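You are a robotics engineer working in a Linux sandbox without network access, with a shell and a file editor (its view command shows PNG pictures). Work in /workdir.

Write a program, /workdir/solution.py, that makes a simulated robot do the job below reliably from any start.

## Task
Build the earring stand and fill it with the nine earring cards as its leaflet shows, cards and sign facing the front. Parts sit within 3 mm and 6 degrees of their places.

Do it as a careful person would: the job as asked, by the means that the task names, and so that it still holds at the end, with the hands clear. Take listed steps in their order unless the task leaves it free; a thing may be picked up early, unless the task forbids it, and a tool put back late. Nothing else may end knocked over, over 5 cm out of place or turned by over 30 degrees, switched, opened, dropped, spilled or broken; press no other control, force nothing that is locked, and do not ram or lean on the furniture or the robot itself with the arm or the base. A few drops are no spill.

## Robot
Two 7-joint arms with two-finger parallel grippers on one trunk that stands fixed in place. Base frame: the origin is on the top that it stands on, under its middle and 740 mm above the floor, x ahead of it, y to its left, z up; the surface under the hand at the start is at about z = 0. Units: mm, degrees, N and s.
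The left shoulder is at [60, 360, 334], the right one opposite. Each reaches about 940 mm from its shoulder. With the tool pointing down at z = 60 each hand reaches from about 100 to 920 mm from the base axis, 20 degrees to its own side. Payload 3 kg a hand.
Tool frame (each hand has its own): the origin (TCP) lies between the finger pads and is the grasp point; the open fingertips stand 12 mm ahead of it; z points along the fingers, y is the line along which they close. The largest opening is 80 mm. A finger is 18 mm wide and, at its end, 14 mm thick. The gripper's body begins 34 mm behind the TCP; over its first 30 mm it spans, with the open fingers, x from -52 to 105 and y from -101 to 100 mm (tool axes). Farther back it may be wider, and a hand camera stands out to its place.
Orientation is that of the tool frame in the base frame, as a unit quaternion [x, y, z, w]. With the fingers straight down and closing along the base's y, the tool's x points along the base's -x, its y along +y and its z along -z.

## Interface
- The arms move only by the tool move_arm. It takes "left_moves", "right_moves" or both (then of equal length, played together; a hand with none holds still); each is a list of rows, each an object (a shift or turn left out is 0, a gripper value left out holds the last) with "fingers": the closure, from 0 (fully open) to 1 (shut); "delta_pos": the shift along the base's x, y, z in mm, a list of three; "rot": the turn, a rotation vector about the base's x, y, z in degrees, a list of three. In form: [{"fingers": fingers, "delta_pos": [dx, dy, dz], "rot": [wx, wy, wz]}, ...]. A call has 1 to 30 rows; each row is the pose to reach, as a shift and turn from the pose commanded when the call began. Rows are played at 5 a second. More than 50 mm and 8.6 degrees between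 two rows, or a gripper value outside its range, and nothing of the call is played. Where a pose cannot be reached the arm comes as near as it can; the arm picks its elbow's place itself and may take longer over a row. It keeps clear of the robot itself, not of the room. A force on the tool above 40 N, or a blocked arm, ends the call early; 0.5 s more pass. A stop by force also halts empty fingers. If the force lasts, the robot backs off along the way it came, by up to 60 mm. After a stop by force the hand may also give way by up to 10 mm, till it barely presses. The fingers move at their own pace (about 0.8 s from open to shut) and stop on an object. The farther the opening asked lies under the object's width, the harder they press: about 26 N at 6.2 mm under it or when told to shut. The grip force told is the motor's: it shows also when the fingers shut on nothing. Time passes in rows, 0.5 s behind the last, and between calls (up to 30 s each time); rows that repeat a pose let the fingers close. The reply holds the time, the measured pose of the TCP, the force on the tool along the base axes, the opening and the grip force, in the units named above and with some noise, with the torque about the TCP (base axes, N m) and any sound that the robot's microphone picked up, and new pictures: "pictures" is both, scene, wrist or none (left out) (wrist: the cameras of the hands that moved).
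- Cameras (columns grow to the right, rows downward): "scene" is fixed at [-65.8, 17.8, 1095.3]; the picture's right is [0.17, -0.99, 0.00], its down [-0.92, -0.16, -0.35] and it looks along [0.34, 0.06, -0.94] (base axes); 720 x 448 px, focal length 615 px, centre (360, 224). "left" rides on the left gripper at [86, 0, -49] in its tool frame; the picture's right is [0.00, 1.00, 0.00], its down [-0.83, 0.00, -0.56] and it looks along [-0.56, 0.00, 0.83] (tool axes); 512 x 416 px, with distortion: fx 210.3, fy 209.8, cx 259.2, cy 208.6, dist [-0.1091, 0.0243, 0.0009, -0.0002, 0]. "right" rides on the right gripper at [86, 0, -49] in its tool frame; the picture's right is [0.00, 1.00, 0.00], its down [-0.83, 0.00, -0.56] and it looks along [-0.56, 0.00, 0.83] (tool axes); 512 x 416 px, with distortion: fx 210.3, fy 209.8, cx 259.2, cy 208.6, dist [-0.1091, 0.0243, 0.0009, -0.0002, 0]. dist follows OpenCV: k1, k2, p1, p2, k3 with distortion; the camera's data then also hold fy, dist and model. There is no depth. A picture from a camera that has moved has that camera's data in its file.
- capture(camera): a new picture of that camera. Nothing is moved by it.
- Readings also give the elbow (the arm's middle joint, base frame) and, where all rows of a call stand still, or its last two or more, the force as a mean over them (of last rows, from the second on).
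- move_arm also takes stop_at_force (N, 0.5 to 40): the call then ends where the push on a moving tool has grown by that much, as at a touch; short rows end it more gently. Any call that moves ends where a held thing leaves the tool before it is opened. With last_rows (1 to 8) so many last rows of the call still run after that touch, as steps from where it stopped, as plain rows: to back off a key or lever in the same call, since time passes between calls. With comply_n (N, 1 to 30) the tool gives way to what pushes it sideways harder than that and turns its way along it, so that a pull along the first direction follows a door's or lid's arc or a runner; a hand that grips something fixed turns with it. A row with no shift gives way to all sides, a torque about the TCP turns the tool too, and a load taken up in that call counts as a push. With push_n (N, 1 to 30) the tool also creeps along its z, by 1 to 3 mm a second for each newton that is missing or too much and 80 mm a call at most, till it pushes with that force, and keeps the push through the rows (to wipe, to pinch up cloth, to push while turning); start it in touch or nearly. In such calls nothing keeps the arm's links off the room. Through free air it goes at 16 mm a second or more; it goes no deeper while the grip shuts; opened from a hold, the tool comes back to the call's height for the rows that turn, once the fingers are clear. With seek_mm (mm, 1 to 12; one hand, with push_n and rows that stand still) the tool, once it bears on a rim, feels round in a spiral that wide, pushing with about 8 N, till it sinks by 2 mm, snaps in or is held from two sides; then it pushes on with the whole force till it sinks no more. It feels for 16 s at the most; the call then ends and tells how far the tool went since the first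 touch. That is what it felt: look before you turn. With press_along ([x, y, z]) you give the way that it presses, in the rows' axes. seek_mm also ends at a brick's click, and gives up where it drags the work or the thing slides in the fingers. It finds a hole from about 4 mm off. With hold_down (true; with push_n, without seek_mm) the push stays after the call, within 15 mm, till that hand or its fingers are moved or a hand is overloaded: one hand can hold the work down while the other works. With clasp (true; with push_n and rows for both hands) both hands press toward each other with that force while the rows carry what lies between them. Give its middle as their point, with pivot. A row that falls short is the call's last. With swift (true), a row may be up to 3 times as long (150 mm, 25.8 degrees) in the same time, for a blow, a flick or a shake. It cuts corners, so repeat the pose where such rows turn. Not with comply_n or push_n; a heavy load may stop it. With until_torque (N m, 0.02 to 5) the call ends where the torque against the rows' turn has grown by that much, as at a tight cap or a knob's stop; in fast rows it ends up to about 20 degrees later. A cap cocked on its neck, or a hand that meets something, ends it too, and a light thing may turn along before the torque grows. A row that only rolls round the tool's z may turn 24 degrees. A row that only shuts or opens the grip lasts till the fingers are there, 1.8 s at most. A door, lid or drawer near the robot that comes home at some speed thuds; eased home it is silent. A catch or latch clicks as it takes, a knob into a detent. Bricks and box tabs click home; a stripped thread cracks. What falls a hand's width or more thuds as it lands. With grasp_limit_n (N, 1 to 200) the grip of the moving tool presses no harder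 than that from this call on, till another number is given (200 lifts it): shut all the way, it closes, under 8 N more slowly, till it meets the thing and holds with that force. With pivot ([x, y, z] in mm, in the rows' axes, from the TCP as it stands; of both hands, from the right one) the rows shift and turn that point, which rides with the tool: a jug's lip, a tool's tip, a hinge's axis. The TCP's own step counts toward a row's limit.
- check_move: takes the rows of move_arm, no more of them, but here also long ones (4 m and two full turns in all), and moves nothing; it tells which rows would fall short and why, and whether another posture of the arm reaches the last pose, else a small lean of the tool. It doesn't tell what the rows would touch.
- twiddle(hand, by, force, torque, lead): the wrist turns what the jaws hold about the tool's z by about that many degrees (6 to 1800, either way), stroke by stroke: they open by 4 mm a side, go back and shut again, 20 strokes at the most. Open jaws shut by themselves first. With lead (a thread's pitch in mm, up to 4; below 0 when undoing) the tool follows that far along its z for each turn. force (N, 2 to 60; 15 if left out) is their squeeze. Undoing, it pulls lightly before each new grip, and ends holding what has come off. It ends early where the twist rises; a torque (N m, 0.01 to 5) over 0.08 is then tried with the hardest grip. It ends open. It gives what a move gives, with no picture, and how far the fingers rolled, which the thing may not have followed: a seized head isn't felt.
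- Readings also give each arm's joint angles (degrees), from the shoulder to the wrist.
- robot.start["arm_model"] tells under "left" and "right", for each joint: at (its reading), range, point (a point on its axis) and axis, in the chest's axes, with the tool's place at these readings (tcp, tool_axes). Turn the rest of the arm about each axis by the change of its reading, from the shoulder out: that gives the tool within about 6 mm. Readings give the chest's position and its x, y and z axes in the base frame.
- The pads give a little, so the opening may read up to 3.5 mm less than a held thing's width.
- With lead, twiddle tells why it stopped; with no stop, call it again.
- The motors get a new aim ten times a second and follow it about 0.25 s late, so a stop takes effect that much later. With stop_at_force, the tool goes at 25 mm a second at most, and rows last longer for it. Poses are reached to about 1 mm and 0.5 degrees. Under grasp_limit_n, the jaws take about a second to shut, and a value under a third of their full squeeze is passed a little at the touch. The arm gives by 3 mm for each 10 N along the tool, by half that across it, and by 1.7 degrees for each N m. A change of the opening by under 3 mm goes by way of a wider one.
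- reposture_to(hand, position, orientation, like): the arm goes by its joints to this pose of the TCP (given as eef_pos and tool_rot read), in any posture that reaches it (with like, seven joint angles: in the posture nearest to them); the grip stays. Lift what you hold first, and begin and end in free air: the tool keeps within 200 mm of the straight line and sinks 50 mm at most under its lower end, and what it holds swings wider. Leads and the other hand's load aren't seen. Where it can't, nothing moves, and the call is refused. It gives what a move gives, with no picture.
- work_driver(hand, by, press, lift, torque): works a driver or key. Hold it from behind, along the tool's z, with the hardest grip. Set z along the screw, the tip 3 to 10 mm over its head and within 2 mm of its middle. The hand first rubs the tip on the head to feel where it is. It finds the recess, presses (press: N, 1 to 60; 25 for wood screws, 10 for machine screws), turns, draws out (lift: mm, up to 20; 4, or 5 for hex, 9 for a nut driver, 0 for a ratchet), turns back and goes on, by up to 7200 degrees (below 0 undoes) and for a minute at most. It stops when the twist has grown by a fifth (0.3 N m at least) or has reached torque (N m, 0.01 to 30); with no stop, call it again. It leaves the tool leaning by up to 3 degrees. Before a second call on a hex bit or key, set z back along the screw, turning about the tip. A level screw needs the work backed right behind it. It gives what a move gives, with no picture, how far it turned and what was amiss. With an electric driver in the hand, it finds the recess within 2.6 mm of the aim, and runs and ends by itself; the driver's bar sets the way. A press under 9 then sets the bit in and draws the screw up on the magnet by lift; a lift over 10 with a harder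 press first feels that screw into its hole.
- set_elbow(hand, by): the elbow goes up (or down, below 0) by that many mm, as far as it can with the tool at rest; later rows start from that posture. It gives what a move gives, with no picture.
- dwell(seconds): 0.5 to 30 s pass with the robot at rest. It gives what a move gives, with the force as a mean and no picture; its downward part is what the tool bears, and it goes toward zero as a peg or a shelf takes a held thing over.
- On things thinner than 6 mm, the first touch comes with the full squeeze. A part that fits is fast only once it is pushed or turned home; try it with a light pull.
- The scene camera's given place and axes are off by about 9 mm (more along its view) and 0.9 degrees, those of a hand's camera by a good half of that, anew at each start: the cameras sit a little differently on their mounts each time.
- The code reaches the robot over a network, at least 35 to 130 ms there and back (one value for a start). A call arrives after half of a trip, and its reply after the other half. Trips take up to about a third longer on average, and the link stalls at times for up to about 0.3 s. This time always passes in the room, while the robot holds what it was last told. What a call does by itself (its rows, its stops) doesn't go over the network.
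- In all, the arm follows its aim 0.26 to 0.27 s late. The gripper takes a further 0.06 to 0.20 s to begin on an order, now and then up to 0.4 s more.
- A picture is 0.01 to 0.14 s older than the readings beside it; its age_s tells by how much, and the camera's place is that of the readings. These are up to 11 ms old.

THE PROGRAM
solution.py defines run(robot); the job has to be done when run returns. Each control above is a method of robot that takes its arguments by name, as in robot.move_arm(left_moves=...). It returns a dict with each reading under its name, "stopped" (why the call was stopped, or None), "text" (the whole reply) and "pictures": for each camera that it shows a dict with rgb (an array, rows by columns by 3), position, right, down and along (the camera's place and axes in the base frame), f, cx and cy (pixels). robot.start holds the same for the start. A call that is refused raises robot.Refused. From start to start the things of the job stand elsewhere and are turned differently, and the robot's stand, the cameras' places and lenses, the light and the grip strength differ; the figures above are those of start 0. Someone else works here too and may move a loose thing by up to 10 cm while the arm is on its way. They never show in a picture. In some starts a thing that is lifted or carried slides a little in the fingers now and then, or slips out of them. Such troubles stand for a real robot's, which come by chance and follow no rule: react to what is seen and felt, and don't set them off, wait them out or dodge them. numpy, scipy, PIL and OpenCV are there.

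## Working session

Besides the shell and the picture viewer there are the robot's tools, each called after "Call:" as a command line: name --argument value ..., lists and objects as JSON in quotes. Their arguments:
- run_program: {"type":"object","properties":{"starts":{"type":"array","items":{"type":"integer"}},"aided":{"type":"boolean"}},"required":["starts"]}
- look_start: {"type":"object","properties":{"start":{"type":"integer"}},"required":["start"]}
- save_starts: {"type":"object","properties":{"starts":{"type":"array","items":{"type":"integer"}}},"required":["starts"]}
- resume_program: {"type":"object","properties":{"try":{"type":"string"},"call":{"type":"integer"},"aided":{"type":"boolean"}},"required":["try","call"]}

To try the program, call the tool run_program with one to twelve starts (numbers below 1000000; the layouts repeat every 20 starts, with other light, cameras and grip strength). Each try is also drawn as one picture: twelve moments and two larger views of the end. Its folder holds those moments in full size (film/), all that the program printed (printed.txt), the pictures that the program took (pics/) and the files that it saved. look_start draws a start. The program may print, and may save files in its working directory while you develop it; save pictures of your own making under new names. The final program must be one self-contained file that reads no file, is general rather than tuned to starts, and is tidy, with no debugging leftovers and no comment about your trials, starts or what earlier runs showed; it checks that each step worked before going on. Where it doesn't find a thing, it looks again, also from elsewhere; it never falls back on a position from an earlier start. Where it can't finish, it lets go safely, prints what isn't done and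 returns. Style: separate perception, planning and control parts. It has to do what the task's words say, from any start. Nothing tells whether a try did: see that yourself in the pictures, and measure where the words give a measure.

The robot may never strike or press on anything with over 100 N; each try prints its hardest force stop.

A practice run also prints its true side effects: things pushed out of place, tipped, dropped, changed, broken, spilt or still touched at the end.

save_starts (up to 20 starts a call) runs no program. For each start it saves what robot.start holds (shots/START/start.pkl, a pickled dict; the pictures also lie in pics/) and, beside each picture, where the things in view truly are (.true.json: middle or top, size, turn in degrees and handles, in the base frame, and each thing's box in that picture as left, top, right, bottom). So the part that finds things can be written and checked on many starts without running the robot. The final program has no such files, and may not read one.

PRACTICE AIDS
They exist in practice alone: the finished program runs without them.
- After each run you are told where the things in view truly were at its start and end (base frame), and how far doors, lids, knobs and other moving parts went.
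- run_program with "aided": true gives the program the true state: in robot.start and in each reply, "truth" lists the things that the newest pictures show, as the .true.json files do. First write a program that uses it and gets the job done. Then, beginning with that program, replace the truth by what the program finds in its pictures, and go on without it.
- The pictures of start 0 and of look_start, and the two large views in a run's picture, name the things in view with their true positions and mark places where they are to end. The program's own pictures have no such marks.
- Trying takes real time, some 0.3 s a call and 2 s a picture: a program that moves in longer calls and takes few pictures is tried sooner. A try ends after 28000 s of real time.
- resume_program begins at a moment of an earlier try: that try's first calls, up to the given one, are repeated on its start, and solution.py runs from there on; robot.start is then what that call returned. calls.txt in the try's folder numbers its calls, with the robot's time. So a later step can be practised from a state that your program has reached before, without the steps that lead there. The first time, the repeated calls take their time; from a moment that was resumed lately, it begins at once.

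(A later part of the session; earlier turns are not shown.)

```bash
cd /workdir && cat dev/src/31_*.py dev/src/32_*.py dev/src/33_*.py dev/src/34_*.py
```

```text
AMPLE = 30.0


def hand_room(gripper, tools, obstacles, enough=AMPLE):
    """The gap round the gripper at each of the poses."""
    return gripper.at(tools).gaps(obstacles, enough).reshape(len(tools), -1).min(1)


def link_room(chain, joints, gripper, obstacles):
    """For each posture the least gap of the arm's links to the obstacles, to each other and to the gripper."""
    balls, tools = chain.balls(joints), chain.tools(joints)
    middles, radii = balls[..., :3], balls[..., 3]
    outer = obstacles.distances(middles.reshape(-1, 3)).min(1).reshape(radii.shape) - radii
    trunk = np.concatenate([np.tile(chain.foot(), (len(balls), 1, 1)), balls[:, :7]], axis=1)
    wrist = balls[:, -7:, None]
    folded = length(wrist[..., :3] - trunk[:, None, :, :3]) - wrist[..., 3] - trunk[:, None, :, 3]
    local = (trunk[..., :3] - tools[:, None, :3, 3]) @ tools[:, :3, :3]
    own = gripper.distances(local.reshape(-1, 3)).min(1).reshape(len(balls), -1) - trunk[..., 3]
    return np.min([outer.min(1), folded.min((1, 2)) - 24, own.min(1) - 20], axis=0)


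def nearest_posture(chain, tool, joints):
    postures = chain.postures(tool)
    return postures[length(postures - joints).argmin()] if len(postures) else None


def best_postures(arm, tools, gripper, obstacles):
    """The cost and the postures of the easiest way through a row of nearby poses, or None."""
    rows = [arm.chain.postures(tools[0])]
    for before, tool in zip(tools, tools[1:]):
        postures = arm.chain.postures(tool)
        if not len(postures) or not len(rows[0]):
            return None
        change = length(rows[-1][:, None] - postures)
        smooth = change.min(1) < 8 + np.dot(apart(before, tool), (0.5, 2.5))
        rows = [row[smooth] for row in rows + [postures[change.argmin(1)]]]
    if not len(rows[0]):
        return None
    cost = np.max([arm.chain.strain(row) for row in rows], axis=0) + length(rows[-1] - arm.joints) / 400
    order = np.argsort(cost)[:36:3]
    room = np.min([link_room(arm.chain, row[order], gripper, obstacles) for row in rows], axis=0)
    cost = np.where(room > 4, cost[order] + 4 * np.maximum(1 - room / AMPLE, 0) ** 2, np.inf)
    return (cost.min(), [row[order[cost.argmin()]] for row in rows]) if np.isfinite(cost.min()) else None


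def cost_of(option):
    return option[0]


def cheapest_first(options, work_out):
    """Takes (rough cost, option) in rising order and yields (cost, result) in rising order.
    work_out(option) gives (further cost, result) or None, and is put off as long as can be."""
    ready = []
    for index, (rough, option) in enumerate(options):
        while ready and ready[0][0] <= rough + 0.5:
            yield heapq.heappop(ready)[::2]
        found = work_out(option)
        if found:
            heapq.heappush(ready, (rough + found[0], index, found[1]))
    yield from (entry[::2] for entry in sorted(ready))


class Router:
    """Finds a way for one arm, as a row of postures between which its joints turn evenly.
    `barred` are pairs of postures between which the robot has refused to move."""

    def __init__(self, scene, arm, barred=()):
        self.chain, self.start, self.trail, self.barred = arm.chain, arm.joints, arm.trail, barred
        self.gripper, self.obstacles = arm.gripper(), scene.obstacles(arm)

    def room(self, joints, enough=AMPLE):
        return np.c_[hand_room(self.gripper, self.chain.tools(joints), self.obstacles, enough),
                     link_room(self.chain, joints, self.gripper, self.obstacles)]

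    def is_clear(self, a, b):
        legs = itertools.pairwise([a, *self.split(a, b)]) if self.barred else ()
        if any(np.abs(np.subtract(leg, pair)).max() < 0.1 * np.abs(leg[1] - leg[0]).max() + 1
               for leg in legs for pair in self.barred):
            return False
        joints = np.linspace(a, b, int(np.abs(b - a).max() / 3) + 3)
        room = self.room(joints)
        gone = np.linspace(0, np.abs(b - a).max(), len(joints))[:, None]
        needed = np.minimum(room[0] + 0.4 * gone, room[-1] + 0.4 * gone[::-1]) - 4
        return np.all(room > np.clip(needed, np.minimum(np.minimum(room[0], room[-1]) - 1, 2), (22, 6)))

    def escape(self, joints, random):
        """Yields postures that lead from a tight one into ever more room."""
        for spread in (5, 8, 12):
            near = np.clip(random.normal(joints, spread, (40, 7)), self.chain.low + 4, self.chain.high - 4)
            joints = near[np.sqrt(np.clip(self.room(near, 120), 0, 120)).prod(1).argmax()]
            yield joints

    def way_points(self, goal):
        """Ever more postures that a way may lead through: none, those round its ends, recent ones, any near it."""
        yield []
        lifted = [nearest_posture(self.chain, shift(*by) @ self.chain.tools(end)[0], end) for end in (self.start, goal)
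                  for by in ((0, 0, 25), (0, 0, 55), (0, 0, 100), (0, 0, 170), (40, 0, 260))]
        yield [joints for joints in lifted if joints is not None and self.room(joints).min() > 3]
        random = np.random.default_rng(len(self.barred))
        yield [joints for end in (self.start, goal) for joints in self.escape(end, random)]
        yield [joints for joints in self.trail if self.room(joints).min() > 3]
        for spread in (12, 25, 40):
            near = self.start + random.uniform(0, 1, (14, 1)) * (goal - self.start) + random.normal(0, spread, (14, 7))
            near = np.clip(near - (0, 0, 0, 20, 0, 0, 0), self.chain.low + 8, self.chain.high - 8)
            yield list(near[self.room(near).min(1) > 15])

    def route(self, goal):
        nodes, known = [self.start, goal], {}
        for more in self.way_points(goal):
            nodes += more
            queue, done = [(0.0, [0])], set()
            while queue:
                cost, path = heapq.heappop(queue)
                leg = tuple(path[-2:])
                if path[-1] in done:
                    continue
                if leg not in known:
                    known[leg] = len(leg) == 1 or self.is_clear(nodes[leg[0]], nodes[leg[1]])
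                if not known[leg]:
                    continue
                if path[-1] == 1:
                    return [joints for a, b in zip(path, path[1:]) for joints in self.split(nodes[a], nodes[b])]
                done.add(path[-1])
                for k in set(range(len(nodes))) - done:
                    heapq.heappush(queue, (cost + 30 + length(nodes[k] - nodes[path[-1]]), path + [k]))
        return None

    def split(self, a, b):
        """Cuts a leg into pieces on which the tool keeps near the straight line."""
        places = self.chain.tools(np.linspace(a, b, 9))[:, :3, 3]
        bow = length(places - np.linspace(places[0], places[-1], 9)).max()
        if bow < 150 and places[:, 2].min() > min(places[0, 2], places[-1, 2]) - 35:
            return [b]
        return self.split(a, (a + b) / 2) + self.split((a + b) / 2, b)


@dataclass
class Sight:
    """A wish for a picture: of which points, along which compass direction and dip, and from how far.
    `swing` tells how freely the direction may differ, `roll_cost` how firm the wish for the camera's roll is."""
    points: np.ndarray
    azimuth: float
    dip: float
    distance: float
    swing: float = 30.0
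    roll: float = 180.0
    roll_cost: float = 0.3


def viewpoints(scene, arm, sight, subjects=()):
    """Yields (cost, posture) for pictures that come near the wish. The subjects don't count as hiding the points."""
    obstacles, gripper = scene.obstacles(arm), arm.gripper()
    cover = Solids.join([solids_of(thing for thing in scene.things if thing not in subjects), scene.partner(arm).solids()])
    points = np.reshape(sight.points, (-1, 3))
    rolls = {sight.roll + off: sight.roll_cost * abs(off) / 90 for off in range(-135, 181, 45)}
    to_tool = np.array([turn(y=90) @ turn(z=roll - 90) @ turn(x=-15) @ inverse(arm.mount) for roll in rolls])
    options = []
    for swung, dipped, farther in itertools.product(np.arange(-2, 2.1, 0.5), (-12, 0, 12, 24), (1, 1.3, 1.7)):
        eye = (shift(*points.mean(0)) @ turn(z=sight.azimuth + swung * sight.swing) @ turn(y=sight.dip + dipped)
               @ shift(-sight.distance * farther))
        cost = swung ** 2 + (dipped / 15) ** 2 + 4 * (farther - 1) + 8 * cover.hide(eye[:3, 3], points).mean()
        options += [(cost + extra, tool) for extra, tool in zip(rolls.values(), eye @ to_tool)]

    def work_out(tool):
        found = hand_room(gripper, [tool], obstacles)[0] > 18 and best_postures(arm, [tool], gripper, obstacles)
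        return found and (found[0], found[1][0])

    return cheapest_first(sorted(options, key=cost_of), work_out)
TILTS = both_ways(0, 8, 16, 25, 35, 45, 60)
FEW_TILTS = both_ways(0, 25, 50)


@dataclass(eq=False)
class Grasp:
    """The tool's pose in a part's frame, the part's width between the fingers, and the opening to come with.
    With `rock` the hand comes leaning to one finger's side, and the closing fingers rock the part on its edge."""
    pose: np.ndarray
    width: float
    opening: float
    cost: float
    rock: float = 0.0


def pinches(along, across, width, points, tilts=FEW_TILTS, spare=20.0):
    """Yields grasps that come along one axis and close across another, at points (x, y, z, cost)."""
    for (*point, cost), side, tilt in itertools.product(points, SIDES, tilts):
        pose = pose_of(point, np.c_[np.cross(side * across, along), side * across, along]) @ turn(y=tilt)
        yield Grasp(pose, width, min(width + spare, WIDEST), cost + (tilt / 40) ** 2)


def spread_out(x, offsets, z, cost=0.0):
    return [(x, y, z, cost + abs(y) / 25) for y in both_ways(*offsets)]


def cheek_grasps():
    yield from pinches(-Z, Y, 6, [(32, 0, 105, 0), (47, 0, 101, 0.7), (-14, 0, 74, 0.5), (-52, 0, 36, 2)], TILTS)
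    yield from pinches(-X, Y, 6, [(51, 0, 100, 1), (51, 0, 65, 0), (51, 0, 32, 1)])
    yield from pinches(X, Y, 6, [(-51, 0, 32, 1)])
    yield from pinches(Z, Y, 6, [(-35, 0, 12, 1), (35, 0, 12, 1)])
    for side, (y, tilts, cost) in itertools.product(SIDES, ((1, both_ways(0, 25), 1), (FINGERTIP - 4, both_ways(0, 10), 3))):
        yield from pinches(-side * Y, X, 41.2, [(43, side * y, 101, cost)], tilts)
        yield from pinches(-side * Y, Z, 52, [(-38, side * y, 26, cost + 1)], tilts)


def rail_grasps():
    yield from pinches(-Z, X, 18, spread_out(0, (0, 20, 40, 60, 74), 17.5), both_ways(0, 8, 16, 25), 14)
    yield from pinches(Z, X, 18, spread_out(0, (0, 40, 70), 1.5), both_ways(0, 20), 14)
    for side in SIDES:
        yield from pinches(-side * X, Z, 19, spread_out(8 * side, (0, 30, 70), 9.5), both_ways(0, 20), 14)


def post_grasps():
    for yaw in range(0, 180, 30):
        yield from pinches(-Z, radial(yaw), 12, [(0, 0, 196, 0)], both_ways(0, 12, 25, 45), 18)
        for side in SIDES:
            out = side * radial(yaw + 90)
            points = [(*(5 * out + z * Z), cost) for z, cost in ((194, 3), (106, 1), (50, 2))]
            yield from pinches(-out, radial(yaw), 12, points, both_ways(0, 20), 18)


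def sign_grasps():
    yield from pinches(-Z, X, 22, spread_out(0, (0, 20, 40), 27), TILTS, 18)
    for grasp, rock in itertools.product(pinches(-Z, X, 22, spread_out(0, (0, 20, 40), 27), [0], 18), both_ways(7, 14, 20)):
        yield replace(grasp, rock=rock, opening=grasp.opening + abs(rock), cost=grasp.cost + abs(rock) / 5)
    yield from pinches(Z, X, 22, spread_out(0, (0, 40), 9))
    for side in SIDES:
        yield from pinches(-side * Y, X, 22, [(0, 68 * side, 18, 2)])
        yield from pinches(-side * X, Z, 36, spread_out(5 * side, (0, 40), 18))


def card_grasps():
    yield from pinches(-Z, X, 1.5, spread_out(0, (0, 13), 62) + spread_out(0, (0, 13), 67, 0.8), TILTS)
    yield from pinches(Z, X, 1.5, spread_out(0, (0, 13), 2, 0.5))
    for side in SIDES:
        yield from pinches(-side * Y, X, 1.5, [(0, 21 * side, 60, 1), (0, 21 * side, 8, 1)])
        for x, cost in ((2, 2), (FINGERTIP - 2, 4)):
            yield from pinches(-side * X, Y, 50, [(side * x, 0, z, cost) for z in (14, 33)], [0], 16)
            yield from pinches(-side * X, Z, 66, [(side * x, 0, 33, cost + 1)], [0])


def fitting(shape, grasps):
    """Those grasps at which nothing but the finger pads meets the part."""
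    return [grasp for grasp in grasps
            if hand_room(Solids.join([HAND, CAMERA]), [grasp.pose], shape.solids)[0] > 4
            and (shape is POST or hand_room(finger_solids(grasp.width + 1), [grasp.pose], shape.solids)[0] > 0)]


@dataclass
class Handling:
    """How a kind of part is gripped and set in place."""
    grasps: list
    yaws: tuple        # turns about its upright that leave it the same
    depth: float       # from the first touch down to its seat
    push: float        # the force in N at which a descent stops
    sight: tuple       # azimuth to either side, dip and distance for the other hand's camera


HANDLING = {
    CHEEK: Handling(fitting(CHEEK, cheek_grasps()), (0,), 20, 9.0, (75, 30, 170)),
    RAIL: Handling(fitting(RAIL, rail_grasps()), (0, 180), 13, 5.0, (55, 30, 230)),
    POST: Handling(fitting(POST, post_grasps()), tuple(range(0, 360, 30)), 20, 7.0, (100, 30, 190)),
    SIGN: Handling(fitting(SIGN, sign_grasps()), (0,), 20, 6.0, (50, 10, 190)),
    **dict.fromkeys(CARDS.values(), Handling(fitting(CARDS["hoop"], card_grasps()), (0,), 10, 3.5, (30, 25, 140))),
}


def backed_off(tool, distance):
    return tool @ shift(z=-distance)


@functools.cache
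def sharing(shape, grasp):
    """The grasps with which the other hand can come and hold a part that is held with this one."""
    grasps = [other for other in HANDLING[shape].grasps if not other.rock]
    hand = hand_solids(grasp.opening).at([grasp.pose, backed_off(grasp.pose, 30)])
    free = []
    for opening in {other.opening for other in grasps}:
        alike = [other for other in grasps if other.opening == opening]
        for distance in (0, 30):
            tools = [backed_off(other.pose, distance) for other in alike]
            alike = tools and list(itertools.compress(alike, hand_room(hand_solids(opening), tools, hand, 8) > 7))
        free += alike
    return free
HOVER = 20.0
LEAFLET_ROWS = (("hoop", "drop", "hoop"), ("daisy", "hoop", "daisy"), ("drop", "daisy", "drop"))
# From the top row down: how far the cards lean forward in the slot and above it, so that the hand misses the rows behind.
CARD_LEANS = ((2.0, 0.0), (4.0, -3.0), (7.0, 7.0))
SIGN_HEIGHT = 198.0


@dataclass(eq=False)
class Place:
    """A place for a part: for which shape, its pose in the base's frame, and the places that bear it."""
    name: str
    shape: Shape
    base: Thing
    local: np.ndarray
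    bearers: tuple = ()
    leans: tuple = (0.0, 0.0)
    part: Thing = None

    @property
    def hover(self):
        return HANDLING[self.shape].depth + HOVER

    def turn_of(self, part):
        """Of the turns that leave the part the same, the one that brings it nearest to the place's pose."""
        turns = [turn(z=yaw) for yaw in HANDLING[self.shape].yaws]
        return min(turns, key=lambda turned: apart(part.pose @ turned, self.base.pose @ self.local)[1])

    def sitting(self):
        return self.part.pose @ self.turn_of(self.part)

    def seat(self):
        """Where the part's foot belongs, given how its bearers sit."""
        pose = self.base.pose @ self.local
        if self.bearers:
            tops = [carry(bearer.sitting(), bearer.shape.high * Z) - carry(self.base.pose @ bearer.local, bearer.shape.high * Z)
                    for bearer in self.bearers]
            pose[:2, 3] += np.mean(tops, axis=0)[:2]
        return pose

    def at_rest(self):
        return self.seat() @ CARD_AT_REST if self.shape in CARDS.values() else self.seat()

    def is_filled(self):
        """Whether a part sits here, as nearly as the task asks."""
        return bool(self.part) and np.all(np.less(apart(self.sitting(), self.at_rest()), (3, 6)))

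    def height_of(self, part):
        return (inverse(self.seat()) @ part.pose)[2, 3]

    def above(self, height):
        """The part's pose on its way down, at a height above the seat."""
        return self.seat() @ turn(y=-np.interp(height, (0, self.hover), self.leans)) @ shift(z=height)

    def way_in(self):
        """The part's poses from just above the first touch to a little under its seat.
        A card goes in with one corner first, and that corner is led to the slot's end."""
        depth = HANDLING[self.shape].depth
        if self.shape not in CARDS.values():
            return [self.above(depth + 4), self.above(-1.5)]
        tipped = turn_about(self.shape.low * Y, x=6)
        return [self.above(depth + 4) @ shift(y=3) @ tipped, self.above(depth - 3.5) @ shift(y=3) @ tipped,
                self.above(depth - 3.5) @ shift(y=-1.2) @ tipped, self.above(depth - 4) @ shift(y=-0.8), self.above(-1.5)]


def leaflet_places(base):
    """The places in the order of the leaflet's steps."""
    words = {1: "left", 0: "middle", -1: "right"}
    cheeks = [Place(f"{words[side]} cheek", CHEEK, base, shift(-8.3, 97 * side, 6)) for side in SIDES]
    rails = [Place(f"{level} rail", RAIL, base, shift(x - 8.2, 0, z - 7), tuple(cheeks))
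             for level, (x, z) in zip(("bottom", "middle", "top"), STEPS)]
    cards = [Place(f"{words[side]} card on the {rail.name}", CARDS[kind], base,
                   rail.local @ shift(0, CARD_PITCH * side, 9), (rail,), leans)
             for rail, kinds, leans in zip(rails[::-1], LEAFLET_ROWS, CARD_LEANS) for side, kind in zip(words, kinds)]
    posts = [Place(f"{words[side]} post", POST, base, shift(70, 60 * side, 6)) for side in SIDES]
    return cheeks + rails + cards + posts + [Place("sign", SIGN, base, shift(70, 0, SIGN_HEIGHT), tuple(posts))]
RELEASE = 12.0
HANDOVER_COST = 7.0


def straightened(pose):
    """A nearly upright pose, set upright about its foot."""
    return shift(*pose[:3, 3]) @ turn(z=heading(pose)) if pose[2, 2] > 0.99 else pose


def gripping_pose(part, grasp):
    tool = straightened(part.pose) @ grasp.pose
    return tool @ turn_about((0, np.sign(grasp.rock) * grasp.width / 2, tool[2, 3]), x=grasp.rock)


def raised(tool, distance):
    """The tool moved as nearly upward as it can go with a part between its open fingers."""
    across = tool[:3, 1]
    return shift(*(distance * unit(Z - across * across[2] - 0.02 * tool[:3, 2]))) @ tool


@dataclass
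class Reach:
    """A straight way for a hand, from a pose in free air to one at the work: the poses, postures and cost."""
    tools: list
    postures: list
    cost: float


class Reacher:
    """Judges straight ways for one arm that handles a part. The other arm is parked, or in the given postures."""

    def __init__(self, scene, arm, part, partner_postures=None):
        cards = [thing for thing in scene.things if thing.shape in CARDS.values() and thing is not part]
        firm = scene.obstacles(arm, [part, *cards], partner_postures or [scene.partner(arm).parked])
        self.arm, self.part, self.deliveries = arm, part, {}
        # A card in a slot rocks out of the way.
        self.obstacles = Solids.join([firm, solids_of(cards).grown(-3)])

    def reach(self, way, opening, tips=0.0):
        """The Reach along that way, or None. The fingers may meet something with their last `tips` mm."""
        hand = hand_solids(opening, FINGERTIP - tips)
        gaps = hand.at([*way, between(*way, 0.5)]).gaps(self.obstacles, 15).reshape(3, -1).min(0)
        body, fingers = gaps[:-6].min(), gaps[-6:].min()
        found = body > 2 and fingers > 1.5 and best_postures(self.arm, way, hand, self.obstacles)
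        tightness = 3 * (1 - body / 15) ** 2 + 3 * max(1 - fingers / 5, 0) ** 2
        return Reach(way, found[1], tightness + found[0]) if found else None

    def fetch(self, grasp):
        """The way to take the part with that grasp, or None. A part that lies flat is taken with the tips on the ground."""
        tool = gripping_pose(self.part, grasp)
        tips = 4.5 if abs(self.part.pose[2, 2]) < 0.5 else 0.0
        if tool[2, 2] > 0.1 or grasp.rock and self.part.pose[2, 3] > 3:
            return None
        reaches = [self.reach([raised(tool, lift), tool], grasp.opening, tips) for lift in (60, 36)]
        return min(filter(None, reaches), key=lambda reach: reach.cost + (reach is reaches[1]), default=None)

    def delivery(self, place, grasp):
        """The way to set the part in its place with that grasp, or None."""
        poses = [turn(z=yaw) @ grasp.pose for yaw in HANDLING[place.shape].yaws]
        key = place, min(tuple(pose.round(2).ravel()) for pose in poses)
        if key not in self.deliveries:
            reaches = [self.reach([place.above(place.hover) @ pose, place.above(0) @ pose], grasp.width + RELEASE)
                       for pose in poses if abs(pose[2, 1]) < 0.1]
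            self.deliveries[key] = min(filter(None, reaches), key=lambda reach: reach.cost, default=None)
        return self.deliveries[key]


def meeting_poses(giver, held, taken):
    """(Cost, pose) for the poses of a part between the arms at which each hand comes from its own side."""
    wrists = [carry(grasp.pose, -150 * Z) for grasp in (held, taken)]
    level = pose_of((0, 0, 0), Rotation.align_vectors([giver.side * Y], [wrists[0] - wrists[1]])[0].as_matrix())
    level = level @ shift(*-(held.pose + taken.pose)[:3, 3] / 2)
    poses = []
    for x, z, yaw, roll in itertools.product((330, 420, 510), (230, 310, 400), both_ways(0, 25), range(0, 360, 30)):
        pose = shift(x, 0, z) @ turn(z=yaw) @ turn(y=roll) @ level
        pointing = (pose @ (held.pose + taken.pose))[:3, 2] / 2
        poses.append((z / 150 + abs(yaw) / 50 - 2 * dot(pointing, unit(X - Z)), pose))
    return sorted(poses, key=cost_of)[:120]


class Relay:
    """Plans how a part gets to its place: in the hand that takes it up, or passed from hand to hand.
    A hold is an arm with a grasp; `shunned` are the holds that have failed."""

    def __init__(self, scene, part, place, shunned=()):
        self.scene, self.part, self.place, self.shunned = scene, part, place, shunned
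        self.reachers = {arm: Reacher(scene, arm, part) for arm in scene.arms.values()}

    def holds(self):
        """Yields (cost still to come, hold) for the holds from which the part can get to its place, the cheapest first."""
        queue, order, done = [], itertools.count(), set(self.shunned)

        def put(cost, stage, *hold):
            if hold not in done or stage == "passed on":
                heapq.heappush(queue, (cost, next(order), stage, hold))

        for arm, grasp in itertools.product(self.reachers, HANDLING[self.part.shape].grasps):
            put(grasp.cost, "untried", arm, grasp)
        while queue:
            cost, _, stage, (arm, grasp) = heapq.heappop(queue)
            if stage == "untried":
                reach = self.reachers[arm].delivery(self.place, grasp)
                if reach:
                    put(cost + reach.cost, "good", arm, grasp)
            elif stage == "passed on":
                for other in sharing(self.part.shape, grasp):
                    put(cost + other.cost, "good", self.scene.partner(arm), other)
            elif (arm, grasp) not in done:
                done.add((arm, grasp))
                yield cost, (arm, grasp)
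                put(cost + HANDOVER_COST, "passed on", arm, grasp)

    def fetches(self):
        """Yields (cost, (part, arm, grasp, reach)) for the ways to take the part up."""
        def work_out(hold):
            reach = self.reachers[hold[0]].fetch(hold[1])
            return reach and (reach.cost, (self.part, *hold, reach))

        return cheapest_first(self.holds(), work_out)

    def delivery(self, arm):
        return None if (arm, arm.grasp) in self.shunned else self.reachers[arm].delivery(self.place, arm.held)

    def meeting(self, giver, grasp):
        """(Cost, (grasp, the giver's reach, the taker's reach)) for handing the part over to that grasp, or None."""
        def work_out(pose):
            given, taken = ([backed_off(pose @ g.pose, 55), pose @ g.pose] for g in (giver.held, grasp))
            reacher = self.reachers[giver]
            give = (hand_room(giver.gripper(), given, reacher.obstacles).min() > 25
                    and reacher.reach(given, giver.grasp.opening))
            take = give and Reacher(self.scene, self.scene.partner(giver), self.part, give.postures[1:]).reach(taken, grasp.opening)
            return take and (give.cost + take.cost, (grasp, give, take))

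        return next(cheapest_first(meeting_poses(giver, giver.held, grasp), work_out), None)

    def handovers(self, giver):
        """Yields (grasp, the giver's reach, the taker's reach) for the handovers that bring the part on."""
        free = sharing(self.part.shape, giver.held)
        meetings = (self.meeting(giver, grasp) for _, (arm, grasp) in self.holds() if arm is not giver and grasp in free)
        return (meeting[1] for meeting in itertools.islice(meetings, 25) if meeting)
```

```bash
cd /workdir && cat dev/src/40_*.py dev/src/50_*.py dev/src/51_*.py
```

```text
# ======================================================================================================
# Control
# ======================================================================================================

TOUCHED, LOST = "as much as was asked", "left the tool"


def rows_to(start, goal, pace):
    """The rows of a straight move by `pace` mm a row, and two more in which the tool settles."""
    step = np.r_[goal[:3, 3] - start[:3, 3], six_of(goal @ inverse(start))[3:]]
    count = int(np.clip(np.ceil(max(length(step[:3]) / pace, length(step[3:]) / 3)), 1, 28))
    return [{"delta_pos": (step[:3] * share).tolist(), "rot": (step[3:] * share).tolist()}
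            for share in np.minimum(np.arange(1, count + 3) / count, 1)]


class Driver:
    """Moves the arms, takes pictures and keeps the scene in step with the readings."""

    def __init__(self, robot):
        self.robot = robot
        start = robot.start
        arms = {hand: Arm(hand, Chain(start["arm_model"][hand], start["chest position"])) for hand in HANDS}
        self.scene = Scene(arms)
        self.read(start)
        for arm in arms.values():
            arm.aim = arm.tool

    def read(self, reply):
        for hand, arm in self.scene.arms.items():
            arm.tool = pose_of(reply[hand + "_eef_pos"], Rotation.from_quat(reply[hand + "_tool_rot"]).as_matrix())
            arm.joints = np.array(reply[hand + "_joint angles"], float)
            arm.opening = reply[hand + "_width"]
            if arm.load:
                arm.load.pose = arm.tool @ arm.grip
        return reply

    def check_loads(self):
        for arm in self.scene.arms.values():
            if arm.load and arm.opening < 0.4 * arm.grasp.width:
                part, arm.load = arm.load, None
                raise Astray(part, "slipped out of the fingers")

    def play(self, arm, rows, goal, **options):
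        """Plays rows that lead the tool to the goal. Returns what stopped them or cut them short, or None."""
        reply = self.read(self.robot.move_arm(**{arm.hand + "_moves": rows}, **options))
        hindrance = reply["stopped"] or ("out of reach" if "out of reach" in reply["text"] else None)
        arm.aim = arm.tool if hindrance else goal
        if hindrance and LOST in hindrance:
            self.rest(1.0)
        return hindrance

    def rest(self, seconds=0.5):
        self.read(self.robot.dwell(seconds=seconds))

    def look(self, arm):
        return self.view_in(self.robot.capture(camera=arm.hand), arm)

    def view_in(self, reply, arm):
        picture = reply["pictures"][arm.hand]
        axes = Rotation.from_matrix(np.transpose([picture[key] for key in ("right", "down", "along")])).as_matrix()
        tool = pose_of(arm.tool[:3, 3], axes @ GIVEN_MOUNT[:3, :3].T)
        own = Solids.join([HAND, finger_solids(arm.opening)]).at(tool)
        cover = Solids.join([own, Solids.balls(arm.chain.foot()), self.scene.partner(arm).solids()])
        return View(picture, tool, arm.mount, cover)

    def reposture(self, arm, joints):
        """Turns the joints evenly to a posture, or glides there if it is near. Tells whether the robot did so."""
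        tool = arm.chain.tools(joints)[0]
        try:
            reply = self.read(self.robot.reposture_to(
                hand=arm.hand, position=tool[:3, 3].tolist(), like=joints.tolist(),
                orientation=Rotation.from_matrix(tool[:3, :3]).as_quat().tolist()))
        except self.robot.Refused:
            arrived = np.abs(joints - arm.joints).max() < 20 and not self.play(arm, rows_to(arm.aim, tool, 8), tool)
        else:
            arrived = not reply["stopped"]
            arm.aim = tool if arrived else arm.tool
        self.check_loads()
        return arrived

    def travel(self, arm, goal):
        """Takes the arm to a posture through free air. Tells whether it got there."""
        barred = []
        while len(barred) < 5:
            route = Router(self.scene, arm, barred).route(goal)
            if route is None:
                break
            missed = next((joints for joints in route if not self.reposture(arm, joints)), None)
            if missed is None:
                return True
            barred.append((arm.joints, missed))
        return False

    def glide(self, arm, goal, pace=12.0, guard=None):
        """Moves the tool straight to a pose, by `pace` mm a row. Tells whether a push of `guard` N stopped it."""
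        start = arm.aim
        hindrance = self.play(arm, rows_to(start, goal, pace), goal, **({"stop_at_force": guard} if guard else {}))
        self.check_loads()
        if hindrance and TOUCHED in hindrance:
            step = (goal - start)[:3, 3]
            share = dot((arm.tool - start)[:3, 3], step) / max(dot(step, step), 1e-6)
            arm.aim = between(start, goal, np.clip(share, 0, 1))
            return True
        if hindrance and LOST in hindrance:
            return self.glide(arm, goal, pace, guard)
        if hindrance or max(apart(arm.tool, goal)) > 6:
            raise Trouble(f"the {arm.hand} hand did not get through")
        return False

    def circle_down(self, arm, down=1.8, radius=0.7):
        """Presses lightly down while going round a small circle, which eases a part off a chamfer."""
        steps = [radius * radial(60 * k) - down * min(k / 3, 1) * Z for k in range(9)] + [-down * Z] * 2
        self.play(arm, [{"delta_pos": step.tolist()} for step in steps], shift(z=-down) @ arm.aim)
        self.check_loads()

    def set_fingers(self, arm, opening):
        for _ in range(2):
            if abs(opening - arm.opening) < 1 or not self.play(arm, [{"fingers": 1 - opening / WIDEST}] * 2, arm.aim):
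                return

    def grip(self, arm, part, grasp):
        """Shuts the fingers on the part, which they bring to their middle, and checks its width."""
        off = six_of(inverse(gripping_pose(part, grasp)) @ arm.tool) * (1, 0, 1, 0, 1, 0)
        self.set_fingers(arm, 0)
        if not max(grasp.width - 3.5, 0.4 * grasp.width) < arm.opening < grasp.width + 2.5:
            self.set_fingers(arm, grasp.opening)
            return False
        arm.load, arm.grasp, arm.grip, part.carrier = part, grasp, inverse(grasp.pose @ motion(off)), None
        return True

    def release(self, arm):
        arm.load = None
        self.set_fingers(arm, min(arm.grasp.width + RELEASE, WIDEST))

    def park(self, arm):
        return np.abs(arm.joints - arm.parked).max() < 10 or self.travel(arm, arm.parked)

    def make_way_for(self, arm):
        """Parks the other arm. This one steps aside for it if need be."""
        partner = self.scene.partner(arm)
        if not (self.park(partner) or self.park(arm) and self.park(partner)):
            raise Trouble(f"the {partner.hand} arm finds no way aside")

    def look_at(self, arm, *sights, subjects=()):
        """A picture that comes near one of the wishes, or None."""
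        options = heapq.merge(*(viewpoints(self.scene, arm, sight, subjects) for sight in sights), key=lambda o: o[0])
        for _, joints in itertools.islice(options, 5):
            if self.travel(arm, joints):
                self.rest()
                return self.look(arm)
        return None
# ======================================================================================================
# The job
# ======================================================================================================

# Until the table has been seen, the arms keep out of where the tallest parts and the leaflets could be.
UNSEEN = Solids.boxes([(190, 900, -1000, 1000, 0, 225), (550, 900, -1000, 1000, 0, 285)])
KIT = {BASE: 1, HOLDER: 1, RACK: 1, RAIL: 3, SIGN: 1}


class Survey:
    """Finds the kit and the leaflets, and how the cameras sit on the hands."""

    def __init__(self, driver):
        self.driver, self.scene, self.views = driver, driver.scene, []
        self.mounts = [arm.mount for arm in self.scene.arms.values()]

    def take(self, sights_of):
        """Each arm in turn takes the pictures that sights_of(arm) wishes for."""
        views = []
        for arm in sorted(self.scene.arms.values(), key=lambda arm: -length(arm.joints - arm.parked)):
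            self.driver.make_way_for(arm)
            views += [self.driver.look_at(arm, sight) for sight in sights_of(arm)]
        views = [view for view in views if view]
        self.views += views
        return views

    def overview(self, x, ys):
        self.take(lambda arm: [Sight((x, y * arm.side, 0), 0, 90, 440, swing=10, roll_cost=2) for y in ys])

    def circle(self, base, wishes):
        def sights(arm):
            ahead = base.middle - arm.chain.shoulder
            azimuth = np.degrees(np.arctan2(ahead[1], ahead[0]))
            return [Sight(carry(base.pose, BASE.corners[1::2] + 2 * Z), azimuth + swung, dip, distance, 20, roll, 4)
                    for swung, dip, distance, roll in wishes]
        return self.take(sights)

    def missing(self, shape):
        return KIT[shape] - sum(thing.shape is shape for thing in self.scene.things)

    def find_all(self, shapes):
        """Finds the things of these shapes, looking from further places while one is missing."""
        builders = {BASE: base_at, HOLDER: holder_at, RACK: lambda pose: rack_at(pose, self.views),
                    RAIL: lambda pose: [Thing("rail", RAIL, pose)], SIGN: lambda pose: [Thing("sign", SIGN, pose)]}
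        for x, ys in ((0, ()), (300, (700, 370, 40)), (520, (650, 330, 10))):
            if ys:
                self.overview(x, ys)
            chart = Chart(self.views)
            for shape in shapes:
                spots = chart.spots(shape)
                for _ in range(self.missing(shape)):
                    yaws = (0, 180) if shape is HOLDER else (0,)
                    self.scene.things += find(builders[shape], spots, self.views, self.scene.things, yaws)
            if not any(map(self.missing, shapes)):
                return
        raise Trouble("a part of the kit was not found")

    def from_above(self, point):
        """Yields pictures of the table round a point, each from another side."""
        arms = sorted(self.scene.arms.values(), key=lambda arm: (bool(arm.load), length(arm.chain.shoulder - point)))
        for (azimuth, dip, distance), arm in itertools.product(((0, 85, 350), (70, 60, 380), (-70, 60, 380)), arms):
            self.driver.make_way_for(arm)
            view = self.driver.look_at(arm, Sight(point * (1, 1, 0), azimuth, dip, distance), subjects=self.scene.things)
            if view:
                yield view

    def find_moved(self, thing):
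        """Finds the group of a thing that has been moved on the table."""
        group = self.scene.group(thing)
        carrier, others = group[0], [other for other in self.scene.things if other not in group]
        attitude = turn(z=-heading(carrier.pose)) @ shift(*-carrier.pose[:3, 3]) @ carrier.pose

        def build(pose):
            return [replace(member, pose=pose @ inverse(carrier.pose) @ member.pose) for member in group]

        views = []
        for view in self.from_above(carrier.middle):
            views.append(view)
            chart = Chart(views, carrier.middle[:2] - 280, carrier.middle[:2] + 280)
            spots = (min(spot, spun(spot, 180), key=lambda pose: apart(pose, carrier.pose)[1])
                     for spot in chart.spots(carrier.shape, attitude))
            found = find(build, spots, views, others)
            if found:
                for member, copy in zip(group, found):
                    member.pose = copy.pose
                return
        raise Trouble(f"the {carrier.name} is not to be found")

    def run(self):
        scene = self.scene
        first = [self.driver.view_in(self.driver.robot.start, arm) for arm in scene.arms.values()]
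        scene.fixtures = Solids.join([fixtures(Chart(first).far_edge() - 15), UNSEEN])
        self.overview(410, (560, 170))
        self.find_all([BASE])
        base = scene.things[0]
        self.circle(base, ((0, 80, 340, 90), (0, 75, 340, 270), (0, 65, 420, 0)))
        for _ in range(2):
            calibrate(base, self.views, self.mounts)
        chart = Chart(self.views)
        scene.things += chart.leaflets()
        self.find_all([HOLDER, RACK, RAIL, SIGN])
        known = Solids.join([solids_of(scene.things), *(Solids.balls(arm.chain.foot()) for arm in scene.arms.values())])
        scene.fixtures = Solids.join([fixtures(chart.far_edge() - 5), chart.clutter(known)])
        self.circle(base, ((-40, 45, 200, 180), (0, 75, 170, 90), (40, 45, 200, 180)))
        calibrate(base, self.views, self.mounts)
HELD_SPREAD = (1.5, 0.4, 1.5, 0.4, 1.5, 0.4)
SEATED_SPREAD = (0.6, 0.6, 0.8, 1.0, 1.0, 0.6)
WIDER = (0, 1, 3, 8, 8)
NUDGES = ((0, 0), (0, 0), (0, 0), (0.9, 0.9), (-0.9, -0.9), (0.9, -0.9), (-0.9, 0.9))


class Builder:
    """Fills the places of the stand one after the other."""

    def __init__(self, driver, survey):
        self.driver, self.scene, self.survey = driver, driver.scene, survey
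        self.base = self.scene.things[0]
        self.places = leaflet_places(self.base)

    def follow(self, thing, views):
        """Brings the thing's group up to date with the pictures. Tells whether they show it."""
        group = self.scene.group(thing)
        frame = shift(*group[0].middle[:2])
        return locate(Freedom(group, frame, on_table(3, 1.5)), views, self.scene.things, widenings=WIDER) > FOUND

    def spare_parts(self, place):
        used = [other.part for other in self.places]
        return [thing for thing in self.scene.things if thing.shape is place.shape and thing not in used]

    def hover_over(self, parts, place):
        """Takes the hand that is best suited over the part that is easiest to take."""
        options = heapq.merge(*(transfers(self.scene, part, place) for part in parts), key=lambda option: option[0])
        for _, (part, arm, grasp, reach) in itertools.islice(options, 6):
            self.driver.make_way_for(arm)
            self.driver.set_fingers(arm, grasp.opening)
            if self.driver.travel(arm, reach.postures[0]):
                return part, arm, grasp, reach
        raise Trouble(f"no hand can bring a part to the place of the {place.name}")

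    def own_view(self, arm):
        """A picture from where the hand is, with empty fingers as wide as there is room for."""
        if not arm.load and hand_room(finger_solids(WIDEST), [arm.tool], self.scene.obstacles(arm))[0] > 5:
            self.driver.set_fingers(arm, WIDEST)
        else:
            self.driver.rest()
        return self.driver.look(arm)

    def fetch(self, parts, place):
        driver = self.driver
        part, arm, grasp, reach = self.hover_over(parts, place)
        if not self.follow(part, [self.own_view(arm)]):
            self.survey.find_moved(part)
            raise Trouble(f"the {part.name} is not where it was")
        tool = gripping_pose(part, grasp)
        if max(apart(tool, reach.tools[1])) > 5:
            raise Trouble(f"the {part.name} has been moved")
        hover = reach.tools[0] @ inverse(reach.tools[1]) @ tool
        driver.set_fingers(arm, grasp.opening)
        driver.glide(arm, shift(z=30) @ tool)
        held = not driver.glide(arm, tool, pace=3, guard=4) and driver.grip(arm, part, grasp)
        driver.glide(arm, hover, pace=6)
        if not held:
            raise Trouble(f"the fingers missed the {part.name}")
        return arm

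    def watch(self, arm, place):
        """Brings the other hand's camera to the place and returns its picture, or None."""
        azimuth, dip, distance = HANDLING[place.shape].sight
        foot = place.shape.corners[::2] * 0.85
        points = np.concatenate([carry(place.above(height), foot) for height in (place.hover - HOVER + 3, place.hover + 15)])
        for farther, swing in ((1, 20), (1.5, 35)):
            sights = [Sight(points, heading(self.base.pose) + side * azimuth, dip, distance * farther, swing) for side in SIDES]
            view = self.driver.look_at(self.scene.partner(arm), *sights, subjects=[arm.load])
            if view:
                return view
        return None

    def measure_load(self, arm, views):
        """Finds the stand again, and how the part lies in the fingers."""
        if not self.follow(self.base, views):
            raise Trouble("the stand is not where it was")
        freedom = Freedom([arm.load], arm.tool, HELD_SPREAD)
        locate(freedom, views, self.scene.things, self.scene.group(self.base), WIDER)
        arm.grip = inverse(arm.tool) @ arm.load.pose

    def insert(self, arm, place, lookers):
        driver, handling, part = self.driver, HANDLING[place.shape], arm.load
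        yaw = min(handling.yaws, key=lambda yaw: apart(place.seat() @ turn(z=yaw), part.pose)[1])
        drift = np.zeros(2)
        for nudge in NUDGES:
            def tool_at(height):
                return shift(*(nudge - drift)) @ place.above(height) @ turn(z=yaw) @ inverse(arm.grip)

            if not driver.glide(arm, tool_at(handling.depth + 4), pace=4, guard=handling.push):
                driver.glide(arm, tool_at(-1.5), pace=1.5, guard=handling.push)
                if place.height_of(part) > 1.5:
                    driver.circle_down(arm)
                    driver.glide(arm, tool_at(-1.5), pace=1.5, guard=handling.push / 2)
            height = place.height_of(part)
            if height < 1.5:
                return
            drift = 0.6 * (arm.tool @ arm.grip - arm.aim @ arm.grip)[:2, 3]
            driver.glide(arm, shift(z=max(handling.depth + 8 - height, 4)) @ arm.aim, pace=4)
            self.measure_load(arm, [driver.look(looker) for looker in lookers])
        raise Trouble(f"the {place.name} does not go in")

    def deliver(self, arm, place):
        driver, part = self.driver, arm.load
        reach = Reacher(self.scene, arm, part).delivery(place, arm.grasp)
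        if not reach or not driver.travel(arm, reach.postures[0]):
            raise Trouble(f"there is no way to the place of the {place.name}")
        arm.booked = reach.postures
        other = self.watch(arm, place)
        arm.booked = ()
        lookers = [arm] + [self.scene.partner(arm)] * bool(other)
        self.measure_load(arm, [driver.look(arm)] + [other] * bool(other))
        self.insert(arm, place, lookers)
        driver.release(arm)
        driver.glide(arm, reach.tools[0] @ inverse(reach.tools[1]) @ arm.aim, pace=6)
        place.part, part.carrier = part, self.base
        part.pose = place.seat() @ (CARD_AT_REST if place.shape in CARDS.values() else shift())
        views = [self.own_view(looker) for looker in lookers]
        self.follow(self.base, views)
        stand = [thing for thing in self.scene.group(self.base) if thing is not part]
        locate(Freedom([part], part.pose, SEATED_SPREAD), views, self.scene.things, stand, WIDER)

    def fill(self, place):
        for _ in range(3):
            try:
                arm = self.fetch(self.spare_parts(place), place)
            except Slipped:
                raise
            except Trouble as trouble:
                print(trouble)
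            else:
                return self.deliver(arm, place)
        raise Trouble("no part")

    def run(self):
        for place in self.places:
            self.fill(place)


def run(robot):
    driver = Driver(robot)
    survey = Survey(driver)
    survey.run()
    Builder(driver, survey).run()
```

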